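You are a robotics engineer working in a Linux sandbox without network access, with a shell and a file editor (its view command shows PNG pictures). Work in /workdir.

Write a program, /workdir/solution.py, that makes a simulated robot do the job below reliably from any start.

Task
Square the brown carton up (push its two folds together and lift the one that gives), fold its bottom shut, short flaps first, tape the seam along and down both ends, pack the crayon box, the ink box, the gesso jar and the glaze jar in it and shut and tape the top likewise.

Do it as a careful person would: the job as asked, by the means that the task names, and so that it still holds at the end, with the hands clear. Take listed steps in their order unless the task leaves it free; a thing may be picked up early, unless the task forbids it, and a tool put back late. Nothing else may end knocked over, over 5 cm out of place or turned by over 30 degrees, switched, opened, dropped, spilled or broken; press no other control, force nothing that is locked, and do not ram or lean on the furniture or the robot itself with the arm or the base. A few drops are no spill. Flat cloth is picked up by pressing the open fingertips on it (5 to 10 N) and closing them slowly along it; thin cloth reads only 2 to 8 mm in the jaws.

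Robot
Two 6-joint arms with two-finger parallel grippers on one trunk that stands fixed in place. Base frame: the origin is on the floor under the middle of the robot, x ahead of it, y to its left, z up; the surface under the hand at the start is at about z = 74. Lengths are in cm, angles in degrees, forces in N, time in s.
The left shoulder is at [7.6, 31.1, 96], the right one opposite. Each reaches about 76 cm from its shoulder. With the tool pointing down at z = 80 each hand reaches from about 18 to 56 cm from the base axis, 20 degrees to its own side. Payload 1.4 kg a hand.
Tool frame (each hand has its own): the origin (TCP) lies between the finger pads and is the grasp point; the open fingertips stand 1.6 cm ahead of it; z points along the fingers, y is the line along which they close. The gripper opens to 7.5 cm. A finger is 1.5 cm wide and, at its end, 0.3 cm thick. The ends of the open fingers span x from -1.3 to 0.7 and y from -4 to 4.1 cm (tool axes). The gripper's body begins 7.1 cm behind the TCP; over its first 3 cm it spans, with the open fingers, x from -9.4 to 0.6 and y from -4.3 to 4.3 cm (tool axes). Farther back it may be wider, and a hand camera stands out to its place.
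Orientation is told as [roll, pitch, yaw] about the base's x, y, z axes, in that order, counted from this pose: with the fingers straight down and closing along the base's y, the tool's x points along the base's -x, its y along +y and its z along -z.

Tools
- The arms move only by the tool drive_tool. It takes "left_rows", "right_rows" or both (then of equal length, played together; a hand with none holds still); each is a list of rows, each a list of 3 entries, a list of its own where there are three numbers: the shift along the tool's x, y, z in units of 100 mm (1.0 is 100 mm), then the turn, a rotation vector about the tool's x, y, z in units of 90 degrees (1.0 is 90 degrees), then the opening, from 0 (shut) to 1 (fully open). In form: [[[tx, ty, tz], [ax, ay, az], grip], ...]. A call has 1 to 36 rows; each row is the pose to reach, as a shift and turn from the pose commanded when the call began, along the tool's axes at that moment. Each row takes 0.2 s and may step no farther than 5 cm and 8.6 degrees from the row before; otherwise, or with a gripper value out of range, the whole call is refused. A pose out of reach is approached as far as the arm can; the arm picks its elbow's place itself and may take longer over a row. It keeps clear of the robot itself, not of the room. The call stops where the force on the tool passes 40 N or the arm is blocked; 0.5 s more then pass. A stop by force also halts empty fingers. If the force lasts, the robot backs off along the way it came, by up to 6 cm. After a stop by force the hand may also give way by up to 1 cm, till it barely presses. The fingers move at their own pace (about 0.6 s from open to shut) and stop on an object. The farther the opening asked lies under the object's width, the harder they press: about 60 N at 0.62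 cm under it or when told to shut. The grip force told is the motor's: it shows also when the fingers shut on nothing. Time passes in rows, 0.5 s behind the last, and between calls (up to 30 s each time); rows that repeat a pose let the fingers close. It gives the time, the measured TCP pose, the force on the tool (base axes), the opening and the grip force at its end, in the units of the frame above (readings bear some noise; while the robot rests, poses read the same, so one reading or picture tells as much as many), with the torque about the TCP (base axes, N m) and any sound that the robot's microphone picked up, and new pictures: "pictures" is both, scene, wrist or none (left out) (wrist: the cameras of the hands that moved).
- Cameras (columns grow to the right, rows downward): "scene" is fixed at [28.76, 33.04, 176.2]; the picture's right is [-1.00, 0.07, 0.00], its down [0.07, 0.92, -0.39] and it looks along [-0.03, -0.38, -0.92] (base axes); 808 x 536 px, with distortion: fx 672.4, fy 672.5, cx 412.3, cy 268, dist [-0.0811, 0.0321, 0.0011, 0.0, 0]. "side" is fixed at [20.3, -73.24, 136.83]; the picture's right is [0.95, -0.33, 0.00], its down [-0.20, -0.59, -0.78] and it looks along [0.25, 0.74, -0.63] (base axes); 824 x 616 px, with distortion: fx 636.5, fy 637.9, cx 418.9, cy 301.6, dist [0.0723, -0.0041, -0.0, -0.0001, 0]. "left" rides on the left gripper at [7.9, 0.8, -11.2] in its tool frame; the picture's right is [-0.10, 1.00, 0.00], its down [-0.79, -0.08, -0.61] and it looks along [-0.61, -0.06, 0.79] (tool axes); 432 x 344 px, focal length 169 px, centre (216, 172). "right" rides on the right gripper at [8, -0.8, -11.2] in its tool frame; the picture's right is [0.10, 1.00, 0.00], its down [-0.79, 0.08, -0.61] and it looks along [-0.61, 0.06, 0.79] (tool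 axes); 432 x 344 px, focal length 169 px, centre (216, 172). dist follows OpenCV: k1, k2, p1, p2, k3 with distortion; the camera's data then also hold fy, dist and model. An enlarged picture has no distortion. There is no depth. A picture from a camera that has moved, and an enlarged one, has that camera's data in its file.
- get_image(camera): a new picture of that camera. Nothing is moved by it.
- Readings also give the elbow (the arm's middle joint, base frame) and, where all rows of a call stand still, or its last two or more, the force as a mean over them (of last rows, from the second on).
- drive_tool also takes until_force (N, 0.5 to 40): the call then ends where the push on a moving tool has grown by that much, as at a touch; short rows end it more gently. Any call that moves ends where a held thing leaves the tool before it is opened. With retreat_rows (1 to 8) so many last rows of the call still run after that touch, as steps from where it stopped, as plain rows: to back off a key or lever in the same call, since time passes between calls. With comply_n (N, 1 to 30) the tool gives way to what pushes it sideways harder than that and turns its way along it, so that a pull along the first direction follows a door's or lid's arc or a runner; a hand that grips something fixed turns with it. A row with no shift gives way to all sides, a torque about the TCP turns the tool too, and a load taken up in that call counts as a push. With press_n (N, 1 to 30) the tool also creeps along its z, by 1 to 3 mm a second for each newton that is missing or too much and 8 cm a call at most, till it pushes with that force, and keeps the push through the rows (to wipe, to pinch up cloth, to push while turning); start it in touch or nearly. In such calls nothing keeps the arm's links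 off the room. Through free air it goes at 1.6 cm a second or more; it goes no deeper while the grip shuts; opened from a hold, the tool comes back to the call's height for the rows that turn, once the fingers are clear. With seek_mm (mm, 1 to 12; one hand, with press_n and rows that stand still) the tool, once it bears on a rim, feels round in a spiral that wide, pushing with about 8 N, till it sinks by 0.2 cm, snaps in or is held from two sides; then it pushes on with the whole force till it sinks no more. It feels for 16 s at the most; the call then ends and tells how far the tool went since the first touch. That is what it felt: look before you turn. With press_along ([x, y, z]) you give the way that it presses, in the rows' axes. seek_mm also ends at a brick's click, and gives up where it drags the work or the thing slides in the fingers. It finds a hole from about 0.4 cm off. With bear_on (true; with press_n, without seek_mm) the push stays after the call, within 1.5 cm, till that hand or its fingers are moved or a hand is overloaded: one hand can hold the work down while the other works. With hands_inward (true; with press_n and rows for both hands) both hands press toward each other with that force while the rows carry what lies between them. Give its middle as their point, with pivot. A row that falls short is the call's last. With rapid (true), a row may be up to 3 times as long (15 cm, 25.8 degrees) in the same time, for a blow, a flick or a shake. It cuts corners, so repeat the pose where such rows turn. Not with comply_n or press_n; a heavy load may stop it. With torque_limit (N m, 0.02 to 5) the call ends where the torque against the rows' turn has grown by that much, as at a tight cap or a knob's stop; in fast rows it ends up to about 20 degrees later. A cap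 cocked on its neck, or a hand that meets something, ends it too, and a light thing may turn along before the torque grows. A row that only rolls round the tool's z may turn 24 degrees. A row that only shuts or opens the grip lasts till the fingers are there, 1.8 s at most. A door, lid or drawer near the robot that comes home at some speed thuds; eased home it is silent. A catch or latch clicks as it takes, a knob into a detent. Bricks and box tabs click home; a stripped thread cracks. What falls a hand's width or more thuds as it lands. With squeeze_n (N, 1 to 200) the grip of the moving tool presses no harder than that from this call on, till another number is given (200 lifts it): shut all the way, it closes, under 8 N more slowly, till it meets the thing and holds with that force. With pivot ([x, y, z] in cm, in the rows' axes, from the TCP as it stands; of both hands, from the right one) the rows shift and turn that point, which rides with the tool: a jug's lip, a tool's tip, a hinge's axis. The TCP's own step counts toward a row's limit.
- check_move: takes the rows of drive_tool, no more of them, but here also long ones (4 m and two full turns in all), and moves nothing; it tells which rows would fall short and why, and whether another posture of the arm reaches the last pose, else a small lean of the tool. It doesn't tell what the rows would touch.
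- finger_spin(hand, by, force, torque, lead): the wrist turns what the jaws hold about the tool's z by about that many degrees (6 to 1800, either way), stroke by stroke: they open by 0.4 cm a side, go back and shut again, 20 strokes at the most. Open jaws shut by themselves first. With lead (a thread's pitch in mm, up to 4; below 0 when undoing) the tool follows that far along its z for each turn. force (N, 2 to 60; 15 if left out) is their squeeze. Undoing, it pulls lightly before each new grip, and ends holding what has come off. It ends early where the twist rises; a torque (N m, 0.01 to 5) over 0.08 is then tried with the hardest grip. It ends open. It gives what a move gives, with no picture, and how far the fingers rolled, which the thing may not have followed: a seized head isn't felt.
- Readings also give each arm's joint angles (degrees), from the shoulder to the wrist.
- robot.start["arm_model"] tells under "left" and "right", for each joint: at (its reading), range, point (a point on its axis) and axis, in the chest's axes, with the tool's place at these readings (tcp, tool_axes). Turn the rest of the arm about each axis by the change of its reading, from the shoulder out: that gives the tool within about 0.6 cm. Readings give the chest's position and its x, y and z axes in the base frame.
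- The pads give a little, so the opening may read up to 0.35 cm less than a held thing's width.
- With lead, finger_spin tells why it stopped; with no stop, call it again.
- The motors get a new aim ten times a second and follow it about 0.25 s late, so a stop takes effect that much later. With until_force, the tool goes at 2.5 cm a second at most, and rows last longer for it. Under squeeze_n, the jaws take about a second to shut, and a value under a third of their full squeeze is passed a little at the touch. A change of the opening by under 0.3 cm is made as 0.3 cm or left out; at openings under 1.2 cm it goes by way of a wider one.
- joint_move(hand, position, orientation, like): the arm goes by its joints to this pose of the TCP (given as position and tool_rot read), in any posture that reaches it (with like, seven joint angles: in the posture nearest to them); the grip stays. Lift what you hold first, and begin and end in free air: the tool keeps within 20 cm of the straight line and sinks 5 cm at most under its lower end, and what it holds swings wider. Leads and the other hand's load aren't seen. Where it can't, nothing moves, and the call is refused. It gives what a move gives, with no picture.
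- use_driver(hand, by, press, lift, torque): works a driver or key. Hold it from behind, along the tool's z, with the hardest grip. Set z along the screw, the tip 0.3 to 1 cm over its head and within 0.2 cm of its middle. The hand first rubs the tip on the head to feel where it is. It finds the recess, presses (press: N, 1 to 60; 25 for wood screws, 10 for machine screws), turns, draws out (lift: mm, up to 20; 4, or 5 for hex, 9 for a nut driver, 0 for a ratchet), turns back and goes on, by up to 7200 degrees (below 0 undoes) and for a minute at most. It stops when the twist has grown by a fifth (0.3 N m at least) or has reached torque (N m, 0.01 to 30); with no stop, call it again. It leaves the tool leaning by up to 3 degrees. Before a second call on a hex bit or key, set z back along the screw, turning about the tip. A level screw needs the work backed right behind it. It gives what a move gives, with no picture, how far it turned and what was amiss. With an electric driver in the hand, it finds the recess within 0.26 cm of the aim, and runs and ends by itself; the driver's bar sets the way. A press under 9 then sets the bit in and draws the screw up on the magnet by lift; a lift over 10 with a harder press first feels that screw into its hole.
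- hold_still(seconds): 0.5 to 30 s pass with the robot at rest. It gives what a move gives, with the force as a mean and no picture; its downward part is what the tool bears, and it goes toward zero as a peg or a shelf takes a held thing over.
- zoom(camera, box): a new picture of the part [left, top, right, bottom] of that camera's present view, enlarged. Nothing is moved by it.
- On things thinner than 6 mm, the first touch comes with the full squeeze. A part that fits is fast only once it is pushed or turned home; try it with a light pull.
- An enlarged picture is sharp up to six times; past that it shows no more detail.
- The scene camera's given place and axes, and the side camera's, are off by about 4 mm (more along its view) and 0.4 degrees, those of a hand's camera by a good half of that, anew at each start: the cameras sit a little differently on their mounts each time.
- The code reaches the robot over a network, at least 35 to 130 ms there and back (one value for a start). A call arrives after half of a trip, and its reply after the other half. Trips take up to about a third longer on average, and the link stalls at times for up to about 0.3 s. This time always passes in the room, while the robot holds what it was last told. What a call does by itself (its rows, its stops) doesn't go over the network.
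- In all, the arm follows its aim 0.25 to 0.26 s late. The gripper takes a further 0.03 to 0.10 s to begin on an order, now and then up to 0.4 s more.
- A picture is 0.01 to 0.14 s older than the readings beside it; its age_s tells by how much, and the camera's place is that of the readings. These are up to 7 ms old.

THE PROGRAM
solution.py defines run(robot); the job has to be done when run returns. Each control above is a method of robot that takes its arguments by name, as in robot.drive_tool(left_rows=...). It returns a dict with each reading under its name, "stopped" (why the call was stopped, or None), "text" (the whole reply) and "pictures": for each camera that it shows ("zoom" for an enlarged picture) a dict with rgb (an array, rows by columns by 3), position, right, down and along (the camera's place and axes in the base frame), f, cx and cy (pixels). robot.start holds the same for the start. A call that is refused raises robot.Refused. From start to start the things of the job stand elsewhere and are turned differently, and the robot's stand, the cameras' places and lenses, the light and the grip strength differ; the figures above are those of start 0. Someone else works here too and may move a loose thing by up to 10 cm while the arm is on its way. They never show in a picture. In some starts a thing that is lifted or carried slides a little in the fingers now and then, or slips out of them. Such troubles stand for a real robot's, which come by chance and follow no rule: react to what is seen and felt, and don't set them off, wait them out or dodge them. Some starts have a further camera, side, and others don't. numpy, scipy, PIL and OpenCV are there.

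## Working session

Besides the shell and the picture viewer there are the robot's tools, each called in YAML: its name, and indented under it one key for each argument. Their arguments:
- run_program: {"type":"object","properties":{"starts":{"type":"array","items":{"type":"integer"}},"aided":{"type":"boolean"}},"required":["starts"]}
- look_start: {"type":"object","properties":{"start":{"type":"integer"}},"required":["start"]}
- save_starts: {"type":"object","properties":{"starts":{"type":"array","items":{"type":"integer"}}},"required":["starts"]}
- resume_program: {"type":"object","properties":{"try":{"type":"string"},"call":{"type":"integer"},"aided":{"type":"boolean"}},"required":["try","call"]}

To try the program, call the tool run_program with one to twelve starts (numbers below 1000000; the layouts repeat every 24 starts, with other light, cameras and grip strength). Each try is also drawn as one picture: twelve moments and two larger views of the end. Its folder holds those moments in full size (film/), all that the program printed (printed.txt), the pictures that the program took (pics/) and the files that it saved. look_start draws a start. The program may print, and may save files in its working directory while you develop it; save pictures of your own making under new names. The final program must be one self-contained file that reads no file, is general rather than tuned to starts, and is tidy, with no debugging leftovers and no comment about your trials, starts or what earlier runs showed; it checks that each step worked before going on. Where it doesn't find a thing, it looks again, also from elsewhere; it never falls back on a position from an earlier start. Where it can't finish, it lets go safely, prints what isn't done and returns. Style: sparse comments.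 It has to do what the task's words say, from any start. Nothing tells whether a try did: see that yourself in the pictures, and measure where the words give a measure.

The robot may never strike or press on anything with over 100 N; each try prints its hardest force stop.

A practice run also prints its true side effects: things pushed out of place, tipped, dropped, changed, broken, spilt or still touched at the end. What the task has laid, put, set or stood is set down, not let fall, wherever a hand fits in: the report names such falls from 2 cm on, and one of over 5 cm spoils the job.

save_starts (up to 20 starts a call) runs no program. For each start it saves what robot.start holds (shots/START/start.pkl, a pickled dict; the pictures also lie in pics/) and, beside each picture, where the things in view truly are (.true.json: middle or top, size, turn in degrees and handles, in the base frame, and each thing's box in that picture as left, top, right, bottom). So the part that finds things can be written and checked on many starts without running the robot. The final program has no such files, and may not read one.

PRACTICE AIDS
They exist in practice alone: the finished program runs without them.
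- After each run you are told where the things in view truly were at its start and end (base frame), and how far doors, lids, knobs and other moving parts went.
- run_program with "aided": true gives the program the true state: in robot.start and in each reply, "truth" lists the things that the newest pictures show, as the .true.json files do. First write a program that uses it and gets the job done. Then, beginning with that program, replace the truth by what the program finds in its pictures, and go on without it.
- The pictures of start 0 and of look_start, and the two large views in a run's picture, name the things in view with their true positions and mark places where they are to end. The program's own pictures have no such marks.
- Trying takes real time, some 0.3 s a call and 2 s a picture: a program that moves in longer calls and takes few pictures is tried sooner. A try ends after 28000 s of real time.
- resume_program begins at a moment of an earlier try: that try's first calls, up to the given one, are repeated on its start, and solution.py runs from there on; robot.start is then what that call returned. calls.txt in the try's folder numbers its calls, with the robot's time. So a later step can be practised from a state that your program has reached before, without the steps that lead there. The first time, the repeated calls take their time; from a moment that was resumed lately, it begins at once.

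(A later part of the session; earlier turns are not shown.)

```bash
cd /workdir && ls && ls dev tmp && cat dev/kin.py
```

```text
__pycache__
dev
pics
runs
shots
solution.py
start0
tmp
dev:
body.py
bot.py
cam.py
e1.py
e10.py
e11.py
e12.py
e13.py
e2.py
e3.py
e4.py
e5.py
e6.py
e7.py
e8.py
e9.py
extra.py
kin.py
mk.py
off.py

tmp:
c1.py
c2.py
c3.py
c4.py
c5.py
c6.py
c7.py
c8.py
g1.py
g2.py
lay.py
lg.py
m.png
m1.png
m2.png
m3.png
mont.py
p1.py
t1.py
t2.py
t3.py
t4.py
t5.py
t6.py
t_kin.py
import numpy as np
from scipy.spatial.transform import Rotation as Rot

DOWN = np.diag([-1.0, 1.0, -1.0])
EX, EY, EZ = np.eye(3)


def unit(v):
    v = np.asarray(v, float)
    return v / np.linalg.norm(v)


def rot(axis, deg):
    return Rot.from_rotvec(unit(axis) * np.radians(deg)).as_matrix()


def pose(p=(0, 0, 0), R=np.eye(3)):
    T = np.eye(4)
    T[:3, :3], T[:3, 3] = R, p
    return T


def inv(T):
    return pose(-T[:3, :3].T @ T[:3, 3], T[:3, :3].T)


def at(T, p):
    return np.asarray(p, float) @ T[:3, :3].T + T[:3, 3]


def turn_between(A, B):
    return np.degrees(Rot.from_matrix(A[:3, :3].T @ B[:3, :3]).magnitude())


def blend(A, B, s):
    w = Rot.from_matrix(A[:3, :3].T @ B[:3, :3]).as_rotvec()
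    return pose(A[:3, 3] * (1 - s) + B[:3, 3] * s, A[:3, :3] @ Rot.from_rotvec(w * s).as_matrix())


def axes(z, x):
    z = unit(z)
    x = unit(x - z * np.dot(x, z))
    return np.column_stack([x, np.cross(z, x), z])


def wrap(a):
    return (a + 180.0) % 360.0 - 180.0


class Chain:
    """Joint angles: base turn, shoulder, elbow, wrist pitch, wrist swing, roll."""
    UPPER, FORE, BEND, WRIST, HAND, OFFSET = 26.4, 25.22, 13.76, 7.39, 16.64, 4.39
    LOW = np.array([-148.0, -88, 2, -88, 2, -118])
    HIGH = np.array([173.0, 118, 175, 88, 178, 118])

    def __init__(self, side):
        self.sign = 1.0 if side == 'right' else -1.0
        self.base = np.array([6.0, -30.0 * self.sign, 96.0])

    def frames(self, q):
        s = self.sign
        A = rot(EZ, s * q[0])
        lean = lambda a: A @ np.array([np.sin(np.radians(a)), 0, np.cos(np.radians(a))])
        shoulder = self.base + 2.0 * A[:, 0]
        elbow = shoulder + self.UPPER * lean(q[1])
        wrist = elbow + self.FORE * lean(q[1] + q[2] - self.BEND)
        pitch = q[1] + q[2] + q[3]
        swing = wrist + self.WRIST * lean(pitch)
        R = A @ rot(EY, pitch) @ rot(EX, s * (q[4] - 90)) @ rot(EZ, s * q[5])
        return shoulder, elbow, wrist, swing, pose(swing + R @ [self.OFFSET, 0, self.HAND], R)

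    def fk(self, q):
        return self.frames(q)[-1]

    def ik(self, T):
        s, R = self.sign, T[:3, :3]
        v = T[:3, 3] - R @ [self.OFFSET, 0, self.HAND] - self.base
        turn = np.degrees(np.arctan2(v[1], v[0]))
        M = rot(EZ, -turn) @ R
        swing = -np.degrees(np.arcsin(np.clip(M[1, 2], -1, 1)))
        pitch = 110 + wrap(np.degrees(np.arctan2(M[0, 2], M[2, 2])) - 110)
        roll = np.degrees(np.arctan2(M[1, 0], M[1, 1]))
        r = np.hypot(v[0], v[1]) - 2.0 - self.WRIST * np.sin(np.radians(pitch))
        h = v[2] - self.WRIST * np.cos(np.radians(pitch))
        d = np.hypot(r, h)
        c = (d * d - self.UPPER ** 2 - self.FORE ** 2) / (2 * self.UPPER * self.FORE)
        knee = np.arccos(np.clip(c, -1, 1))
        shoulder = np.degrees(np.arctan2(r, h) - np.arctan2(self.FORE * np.sin(knee), self.UPPER + self.FORE * np.cos(knee)))
        elbow = np.degrees(knee) + self.BEND - 100 * max(c - 1, 0)
        return np.array([s * turn, shoulder, elbow, pitch - shoulder - elbow, 90 + s * swing, s * roll])

    def margin(self, q):
        low = self.LOW.copy()
        low[2] = self.BEND + 12
        return float(np.minimum(q - low, self.HIGH - q).min())

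    def jacobian(self, q):
        """Tool motion (cm, radians) per radian of each joint."""
        T = self.fk(q)
        J = np.zeros((6, 6))
        for i in range(6):
            U = self.fk(q + np.eye(6)[i] * 0.01)
            J[:3, i] = U[:3, 3] - T[:3, 3]
            J[3:, i] = Rot.from_matrix(U[:3, :3] @ T[:3, :3].T).as_rotvec()
        return J / np.radians(0.01)

    STIFF = np.array([350.0, 350, 350, 13.5, 13.5, 10])

    def pushing(self, T, force, point=(0, 0, 1.0)):
        """The command under which the soft arm stands at T while it pushes with that force at a point of the tool."""
        q = self.ik(T)
        load = np.r_[force, np.cross(T[:3, :3] @ point, force)] * [1, 1, 1, 1, 1, 1] / 100
        return self.fk(q + np.degrees(self.jacobian(q).T @ load / self.STIFF))

    def loaded(self, T, *loads):
        """The same for several (force, point) pairs."""
        q = self.ik(T)
        load = sum(np.r_[f, np.cross(T[:3, :3] @ p, f)] for f, p in loads) / 100
        return self.fk(q + np.degrees(self.jacobian(q).T @ load / self.STIFF))
```

```bash
cd /workdir && cat dev/bot.py dev/extra.py dev/body.py dev/cam.py dev/off.py dev/mk.py
```

```text
import pickle
SIDES = ('left', 'right')


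class Bot:
    def __init__(self, robot):
        self.robot = robot
        self.chain = {s: Chain(s) for s in SIDES}
        self.log = []
        self.mem = {}
        self.base = 0
        self.take(robot.start)
        self.cmd = {s: self.tcp(s) for s in SIDES}
        self.grip = {s: min(1.0, self.now[s + '_grip_width'] / 7.5) for s in SIDES}

    def take(self, r, tag=''):
        if 'left_position' in r:
            self.now = r
        if 'truth' in r:
            self.truth = getattr(self, 'truth', {})
            self.truth.update({t['name'].replace('brown carton ', ''): t for t in r['truth']})
            self.fresh = [t['name'].replace('brown carton ', '') for t in r['truth']]
        self.log.append(dict({k: v for k, v in r.items() if k != 'pictures'}, tag=tag, grip=dict(getattr(self, 'grip', {})), mem={k: (v.tolist() if hasattr(v, 'tolist') else v) for k, v in self.mem.items()}, cmd={s: T.copy() for s, T in getattr(self, 'cmd', {}).items()}))
        return r

    def save(self):
        pickle.dump(self.log, open('log.pkl', 'wb'))

    def tcp(self, s):
        R = Rot.from_euler('xyz', self.now[s + '_tool_rot'], degrees=True).as_matrix() @ DOWN
        return pose(self.now[s + '_position'], R)

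    def joints(self, s):
        return np.delete(np.array(self.now[s + '_joint angles'], float), 2)

    def force(self, s):
        return np.array(self.now.get(s + '_mean force', self.now[s + '_contact_force']))

    def play(self, left=None, right=None, **kw):
        plan = {s: [p if isinstance(p, tuple) else (p, None) for p in v] for s, v in (('left', left), ('right', right)) if v}
        n = max(len(v) for v in plan.values())
        for v in plan.values():
            v += [v[-1]] * (n - len(v))
        pics = kw.pop('pictures', 'none')
        for i in range(0, n, 36):
            args = {}
            for s, v in plan.items():
                rows = []
                for T, g in v[i:i + 36]:
                    self.grip[s] = self.grip[s] if g is None else g
                    D = inv(self.cmd[s]) @ T
                    rows.append([(D[:3, 3] / 10).tolist(), (Rot.from_matrix(D[:3, :3]).as_rotvec() / (np.pi / 2)).tolist(), float(self.grip[s])])
                args[s + '_rows'] = rows
            r = self.robot.drive_tool(pictures=pics if i + 36 >= n else 'none', **args, **kw)
            for s, v in plan.items():
                self.cmd[s] = v[i:i + 36][-1][0].copy()
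            self.take(r)
            short = [l for l in r['text'].split('\n') if 'out of reach' in l]
            if r['stopped'] or short:
                print('STOPPED', self.base + len(self.log) - 1, (r['stopped'] or '')[:75], short)
                for s in plan:
                    self.cmd[s] = self.tcp(s)
                self.log[-1]['cmd'] = {s: T.copy() for s, T in self.cmd.items()}
                break
        return r

    def line(self, A, B, cm=3.0, deg=7.0):
        n = int(np.ceil(max(np.linalg.norm(B[:3, 3] - A[:3, 3]) / cm, turn_between(A, B) / deg, 1e-3)))
        return [blend(A, B, (i + 1) / n) for i in range(n)]

    def route(self, s, poses, cm=3.0, deg=7.0):
        out, A = [], self.cmd[s]
        for B in poses:
            out += self.line(A, B, cm, deg)
            A = B
        return out

    def swing(self, s, B, A=None, cm=3.5, deg=7.0):
        c = self.chain[s]
        A = self.cmd[s] if A is None else A
        qa, qb = c.ik(A), c.ik(B)
        if c.margin(qb) < 0:
            print('MARGIN', s, np.round(qb))
        for n in range(1, 200):
            P = [A] + [c.fk(qa + (qb - qa) * (i + 1) / n) for i in range(n)]
            if all(np.linalg.norm(a[:3, 3] - b[:3, 3]) < cm and turn_between(a, b) < deg for a, b in zip(P, P[1:])):
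                return P[1:]

    def move(self, s, *poses, cm=3.0, deg=7.0, **kw):
        for T in poses:
            q = self.chain[s].ik(T)
            if self.chain[s].margin(q) < 0:
                print('MARGIN', s, np.round(q))
        return self.play(**{s: self.route(s, poses, cm, deg)}, **kw)

    def go(self, s, T, **kw):
        return self.play(**{s: self.swing(s, T)}, **kw)

    def jaws(self, s, g, rows=1, **kw):
        return self.play(**{s: [(self.cmd[s], g)] * rows}, **kw)

    def pic(self, cam):
        return self.take(self.robot.get_image(camera=cam))['pictures'][cam]

    def zoom(self, cam, box):
        return self.take(self.robot.zoom(camera=cam, box=[int(b) for b in box]))['pictures']['zoom']

    def wait(self, t):
        return self.take(self.robot.hold_still(seconds=t))

    def show(self, tag='', sides=SIDES):
        out = f'#{self.base + len(self.log) - 1} t={self.now["time"]} {tag}'
        for s in sides:
            d = self.tcp(s)[:3, 3] - self.cmd[s][:3, 3]
            out += f' | {s[0]} {np.round(self.tcp(s)[:3, 3], 1)} d{np.round(d, 2)} {turn_between(self.tcp(s), self.cmd[s]):.1f} F{np.round(self.force(s), 1)} w{self.now[s + "_grip_width"]}'
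        print(out)

    def folds(self):
        T = self.truth
        g = lambda n: ('%4.0f' % T[n]['now'] + (' ' if n in self.fresh else '?')) if n in T else '  -- '
        c = T.get('brown carton')
        print('   walls', g('left wall'), g('right wall'), g('back wall'), ' bot LRFB', *[g(k + ' bottom flap') for k in ('left', 'right', 'front', 'back')],
              ' top', *[g(k + ' top flap') for k in ('left', 'right', 'front', 'back')], c and (c['centre'], c['yaw'], c['tilt'], 'brown carton' in self.fresh))


def tool(p, yaw=0.0, pitch=0.0, roll=0.0):
    """pitch > 0 points the fingers forward (along the yaw heading); roll > 0 points them to the left."""
    return pose(p, rot(EZ, yaw) @ rot(EY, -pitch) @ rot(EX, roll) @ DOWN)


def moved(T, d):
    T = T.copy()
    T[:3, 3] += d
    return T
ROLLER = np.array([23.4, -3.35, 0.2])


def gun_pose(p, heading, lean):
    """The gun with its roller's middle at p, travelling along the heading; lean > 0 lets the roller trail."""
    d = rot(EZ, heading) @ EX
    c, s = np.cos(np.radians(lean)), np.sin(np.radians(lean))
    gx, gy = -c * EZ - s * d, -c * d + s * EZ
    R = np.column_stack([gx, gy, np.cross(gx, gy)])
    return pose(np.asarray(p, float) - R @ ROLLER, R)


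TABLE = 74.0


def level(p, yaw=0.0):
    return pose(p, rot(EZ, yaw))


def tip_pose(p, pitch=0.0, roll=0.0, yaw=0.0, along=1.6):
    """The tool with the point `along` its fingers at p; rolled about the frame's x after pitching."""
    R = rot(EZ, yaw) @ rot(EX, roll) @ rot(EY, -pitch) @ DOWN
    return pose(np.asarray(p, float) - along * R[:, 2], R)


def t_flat(b):
    c = b.truth['brown carton']
    yaw = c['yaw'] + 90
    return level(np.r_[c['centre'][:2], TABLE] + rot(EZ, yaw) @ [0, 11, 0], yaw)


LONG, WIDE, HIGH, FLAP = 11.35, 8.35, 5.05, 8.05
SIGN = dict(left=1.0, right=-1.0)


def t_carton(b):
    """Carton frame from the truth: y along the long walls (left), z from bottom to top."""
    T = b.truth
    c = lambda n: np.array(T[n]['centre'], float)
    walls = [n for n in ('left wall', 'right wall', 'back wall') if n in T]
    z = -np.array(T[walls[0]]['axis'], float)
    y = c('left wall') - c('right wall')
    p = (c('left wall') + c('right wall')) / 2
    z = unit(z); y = unit(y - z * (y @ z))
    return pose(p, np.column_stack([np.cross(y, z), y, z]))


def tip_over(b, K0, goal, pinch, ends, pitches, lean=40, F=6):
    """Turns the carton by a quarter about its long axis; `ends` is its extent along its z."""
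    corners = np.array([[x, 0, z] for x in (-WIDE, WIDE) for z in ends])
    yaw0 = np.degrees(np.arctan2(-K0[0, 1], K0[1, 1]))
    R0 = rot(EZ, -yaw0) @ K0[:3, :3]
    R0 = rot(EY, 90 * round(np.degrees(np.arctan2(R0[0, 2], R0[2, 2])) / 90))
    def hands(s, out=0.0, F=F, lift=0.0):
        yaw = yaw0 * (1 - s)
        R = rot(EZ, yaw) @ rot(EY, 90 * s) @ R0
        K = pose(np.r_[K0[:2, 3] * (1 - s) + np.array(goal) * s, TABLE - (corners @ R.T)[:, 2].min() + lift], R)
        P = {}
        for h, sg in SIGN.items():
            T = tool([0, 0, 0], yaw, pitches[0] * (1 - s) + pitches[1] * s, -sg * lean) @ pose(R=rot(EZ, sg * 12))
            lead = np.array([0.6, -sg * 0.3, 1.6])
            T = moved(T, at(K, [pinch[0], sg * (LONG + out), pinch[1]]) - at(T, lead))
            P[h] = b.chain[h].pushing(T, -sg * F * K[:3, 1], lead)
        return P
    def go(*Ps, cm=2.5, **kw):
        rows = {h: [] for h in SIDES}; A = dict(b.cmd)
        for P in Ps:
            n = max(len(b.line(A[h], P[h], cm)) for h in SIDES)
            for h in SIDES: rows[h] += [blend(A[h], P[h], (i + 1) / n) for i in range(n)]
            A = P
        b.play(**rows, **kw)
        K = t_carton(b); print(b.base + len(b.log) - 1, K[:3, 3], 'z', K[:3, 2], 'y', K[:3, 1], b.force('left'), b.force('right'))
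    b.grip = dict(left=0, right=0)
    P = hands(0, 4, 0, 14)
    b.play(**{h: b.swing(h, P[h]) for h in SIDES})
    go(hands(0, 3, 0))
    go(hands(0, 0, 0), hands(0), cm=0.6, pictures='scene')
    go(*[hands(s, lift=min(0.7, s * 7)) for s in np.linspace(0, 0.5, 9)[1:]], cm=1.5)
    b.pic('side')
    go(*[hands(s, lift=0.7) for s in np.linspace(0.5, 1, 9)[1:]], cm=1.5, pictures='scene')
    go(hands(1, lift=-0.2), cm=0.4)
    go(hands(1, 0, 0), hands(1, 3, 0), cm=0.8)
    go(hands(1, 5, 0, 5), pictures='scene')
    b.folds()


def both(b, *Ps, cm=2.5, **kw):
    rows = {h: [] for h in Ps[0]}; A = dict(b.cmd)
    for P in Ps:
        n = max(len(b.line(A[h], P[h], cm)) for h in P)
        for h in P: rows[h] += [blend(A[h], P[h], (i + 1) / n) for i in range(n)]
        A = P
    return b.play(**rows, **kw)


def t_stand(b):
    """Level frame at the middle of the standing carton's upper rim."""
    K = t_carton(b)
    return level(K[:3, 3] + [0, 0, HIGH], np.degrees(np.arctan2(-K[0, 1], K[1, 1])))


def t_gun(b):
    g = b.truth['red tape gun']
    return g


def flap_pinch(W, side, a, out=0, r=5.5, dip=10):
    """side -1: the near long flap, +1: the far one; taken at its left end."""
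    F = W @ pose([side * 8.0, 0, 0], rot(EY, -side * a))
    T = F @ pose([0, 0, 0], rot(EX, dip) @ axes(-EY, -EZ))
    return moved(T, at(F, [0, 9.0 + out, r]) - at(T, [0, 0, 1.6]))


H2 = pose([3.5, 0, -0.7], axes([np.sin(0.436), 0, -np.cos(0.436)], EX))


def gun_cmd(b, p, heading, lean, F=(0, 0, 0)):
    T = gun_pose(p, heading, lean) @ H2
    q = b.chain['right'].ik(T)
    if b.chain['right'].margin(q) < 3: print('MARGIN', np.round(q))
    return b.chain['right'].loaded(T, (np.array([0, 0, 4.8]), at(inv(H2), [10, 1.5, 0])), (np.array(F, float), at(inv(H2), ROLLER)))


CAMS = dict(left=([7.9, 0.8, -11.2], [-0.61, -0.06, 0.79]), right=([8.0, -0.8, -11.2], [-0.61, 0.06, 0.79]))


def zoom_at(b, cam, p, size):
    v = View(b.pic(cam)); u = v.pixels(p); r = size * v.K[0, 0] / np.linalg.norm(np.asarray(p) - v.p)
    h, w = v.rgb.shape[:2]
    return b.zoom(cam, [max(0, u[0] - r * 1.25), max(0, u[1] - r), min(w, u[0] + r * 1.25), min(h, u[1] + r)])


def t_stand(b):
    c = b.truth['inside']
    return level(np.r_[c['top'][:2], 92.15 if c['top'][2] > 88 else 84.5], wrap(2 * (c['yaw'] + 90)) / 2)


def cam_pose(s):
    p, z = CAMS[s]
    x = [-0.10, 1.0, 0] if s == 'left' else [0.10, 1.0, 0]
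    return pose(p, axes(z, np.array(x)))
def balls(T, B):
    return np.column_stack([at(T, B[:, :3]), B[:, 3]])


def string(a, b, r, n):
    return np.column_stack([np.linspace(a, b, n), np.full(n, r)])


def hand_balls(opening):
    w = opening * 3.75
    finger = [(0, 0.15, 1.1, 0.55), (-0.6, 0.4, -0.6, 1.0), (-0.8, 0.7, -2.6, 1.3), (-3.0, 0.7, -2.8, 1.2), (-1.0, 1.2, -5.2, 1.6),
              (-5.0, 1.0, -4.8, 1.5), (-8.2, 1.2, -6.2, 1.7)]
    B = [(x, s * (w + y), z, r) for x, y, z, r in finger for s in (-1, 1)]
    B += [(x, y, -8.2, 2.0) for x in (-7.6, -4.4, -1.2) for y in (-2.6, 2.6)]
    return np.array(B + [(-4.4, 0, -12, 3.2), (-4.4, 0, -16.6, 3.8), (8.5, 0, -12, 2.4), (5, 0, -13.2, 1.2), (1.5, 0, -14, 1.2)])


def arm_balls(chain, q, opening=0.0):
    shoulder, elbow, wrist, swing, T = chain.frames(q)
    return np.vstack([balls(T, hand_balls(opening)), string(swing, wrist, 4.2, 3), string(wrist, elbow, 4.2, 6)[1:], string(elbow, shoulder, 4.8, 6)])


GUN_BALLS = np.array([(x, 0, 0, 2.0) for x in (-4.8, -2, 1, 4, 7)] + [(12.6 + 3 * np.cos(a), 2.6 + 3 * np.sin(a), 0, 2.9) for a in np.arange(7) * 0.9]
                     + [(19, y, z, 1.6) for y in (-1.5, 1) for z in (-1.6, 1.3)] + [(23, -2.9, z, 1.5) for z in (-1.6, 1.3)] + [(22, -0.8, -1.8, 1.1)])


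def gap(A, B):
    return float((np.linalg.norm(A[:, None, :3] - B[None, :, :3], axis=2) - A[:, None, 3] - B[None, :, 3]).min())


def box_gap(A, T, low, high):
    P = at(inv(T), A[:, :3])
    d = np.maximum(np.asarray(low) - P, P - np.asarray(high))
    return float((np.linalg.norm(np.maximum(d, 0), axis=1) + np.minimum(d.max(1), 0) - A[:, 3]).min())
import cv2


class View:
    def __init__(self, pic):
        self.rgb = np.asarray(pic['rgb'])
        self.R = np.column_stack([unit(pic[k]) for k in ('right', 'down', 'along')])
        self.p = np.array(pic['position'], float)
        self.K = np.array([[pic['f'], 0, pic['cx']], [0, pic.get('fy', pic['f']), pic['cy']], [0, 0, 1.0]])
        self.dist = np.array(pic.get('dist', np.zeros(5)), float)

    def pixels(self, P):
        P = np.asarray(P, float)
        Q = (P.reshape(-1, 3) - self.p) @ self.R
        x, y = (Q[:, :2] / np.maximum(Q[:, 2:], 1e-3)).T
        k1, k2, p1, p2, k3 = self.dist
        r2 = np.minimum(x * x + y * y, 1.5)
        g = 1 + r2 * (k1 + r2 * (k2 + r2 * k3))
        u = x * g + 2 * p1 * x * y + p2 * (r2 + 2 * x * x)
        v = y * g + p1 * (r2 + 2 * y * y) + 2 * p2 * x * y
        return (np.column_stack([u, v]) * np.diag(self.K)[:2] + self.K[:2, 2] - 0.5).reshape(P.shape[:-1] + (2,))

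    def rays(self, uv):
        uv = np.asarray(uv, float)
        n = cv2.undistortPoints(uv.reshape(-1, 1, 2) + 0.5, self.K, self.dist).reshape(-1, 2)
        return (np.column_stack([n, np.ones(len(n))]) @ self.R.T).reshape(uv.shape[:-1] + (3,))

    def on_level(self, uv, z):
        d = self.rays(uv)
        return self.p + d * ((z - self.p[2]) / d[..., 2:])

    def plan(self, z, x0, x1, y0, y1, step=0.2):
        """The level z seen from above: rows run along x, columns along y."""
        X, Y = np.meshgrid(np.arange(x0, x1, step), np.arange(y0, y1, step), indexing='ij')
        uv = self.pixels(np.dstack([X, Y, np.full_like(X, z)])).astype(np.float32)
        return cv2.remap(self.rgb, uv[..., 0], uv[..., 1], cv2.INTER_LINEAR)
import json,pickle,glob,os,sys
from PIL import Image, ImageDraw
for f in ('kin','bot','cam'): exec(open(f'/workdir/dev/{f}.py').read())
sys.path.insert(0,'/workdir/tmp')
from mont import mont
np.set_printoptions(suppress=True, precision=2, linewidth=200)
def load(png):
    p=json.load(open(png[:-4]+'.json')); p['rgb']=np.array(Image.open(png).convert('RGB')); return View(p)
def grid(img,x0,y0,step,every=5):
    im=Image.fromarray(img); d=ImageDraw.Draw(im)
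    for x in range(int(np.ceil(x0/every))*every,int(x0+img.shape[0]*step),every):
        r=(x-x0)/step; d.line([0,r,im.width,r],fill=(255,255,0)); d.text((2,r),f'x{x}',fill=(255,0,255))
    for y in range(int(np.ceil(y0/every))*every,int(y0+img.shape[1]*step),every):
        c=(y-y0)/step; d.line([c,0,c,im.height],fill=(255,255,0)); d.text((c+2,2),f'y{y}',fill=(255,0,255))
    return im
#!/usr/bin/env python3
"""mk.py exp.py [try call]: builds solution.py from the dev library and an experiment."""
import sys,os,pickle,py_compile,numpy as np
os.chdir('/workdir')
src=''.join(open(f'dev/{f}.py').read()+'\n' for f in ('kin','bot','cam','extra','body') if os.path.exists(f'dev/{f}.py'))+open(sys.argv[1]).read()
init='None'; base=0; parent=None
if len(sys.argv)>2:
    t,call=sys.argv[2],int(sys.argv[3]); base=call; parent=t
    while True:
        L=pickle.load(open(t+'/log.pkl','rb'))
        b0=L[0].get('base',10 if t[5:8] in('007','008','009') else 0)
        if call>b0 or not L[0].get('parent'): break
        t=L[0]['parent']
    e=L[call-b0]
    init=repr(dict(cmd={s:T.tolist() for s,T in e['cmd'].items()},grip=e.get('grip',dict(left=0,right=0)),mem=e.get('mem',{})))
src+=f'''

def run(robot):
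    np.set_printoptions(suppress=True, precision=2, linewidth=200)
    from numpy import array
    b = Bot(robot)
    b.base = {base}
    b.log[0].update(base={base}, parent={parent!r})
    init = {init}
    if init:
        b.cmd = {{s: np.array(T) for s, T in init['cmd'].items()}}
        b.grip = init['grip']
        b.mem = init['mem']
    try:
        main(b)
    finally:
        b.save()
'''
open('solution.py','w').write(src); py_compile.compile('solution.py',doraise=True)
```

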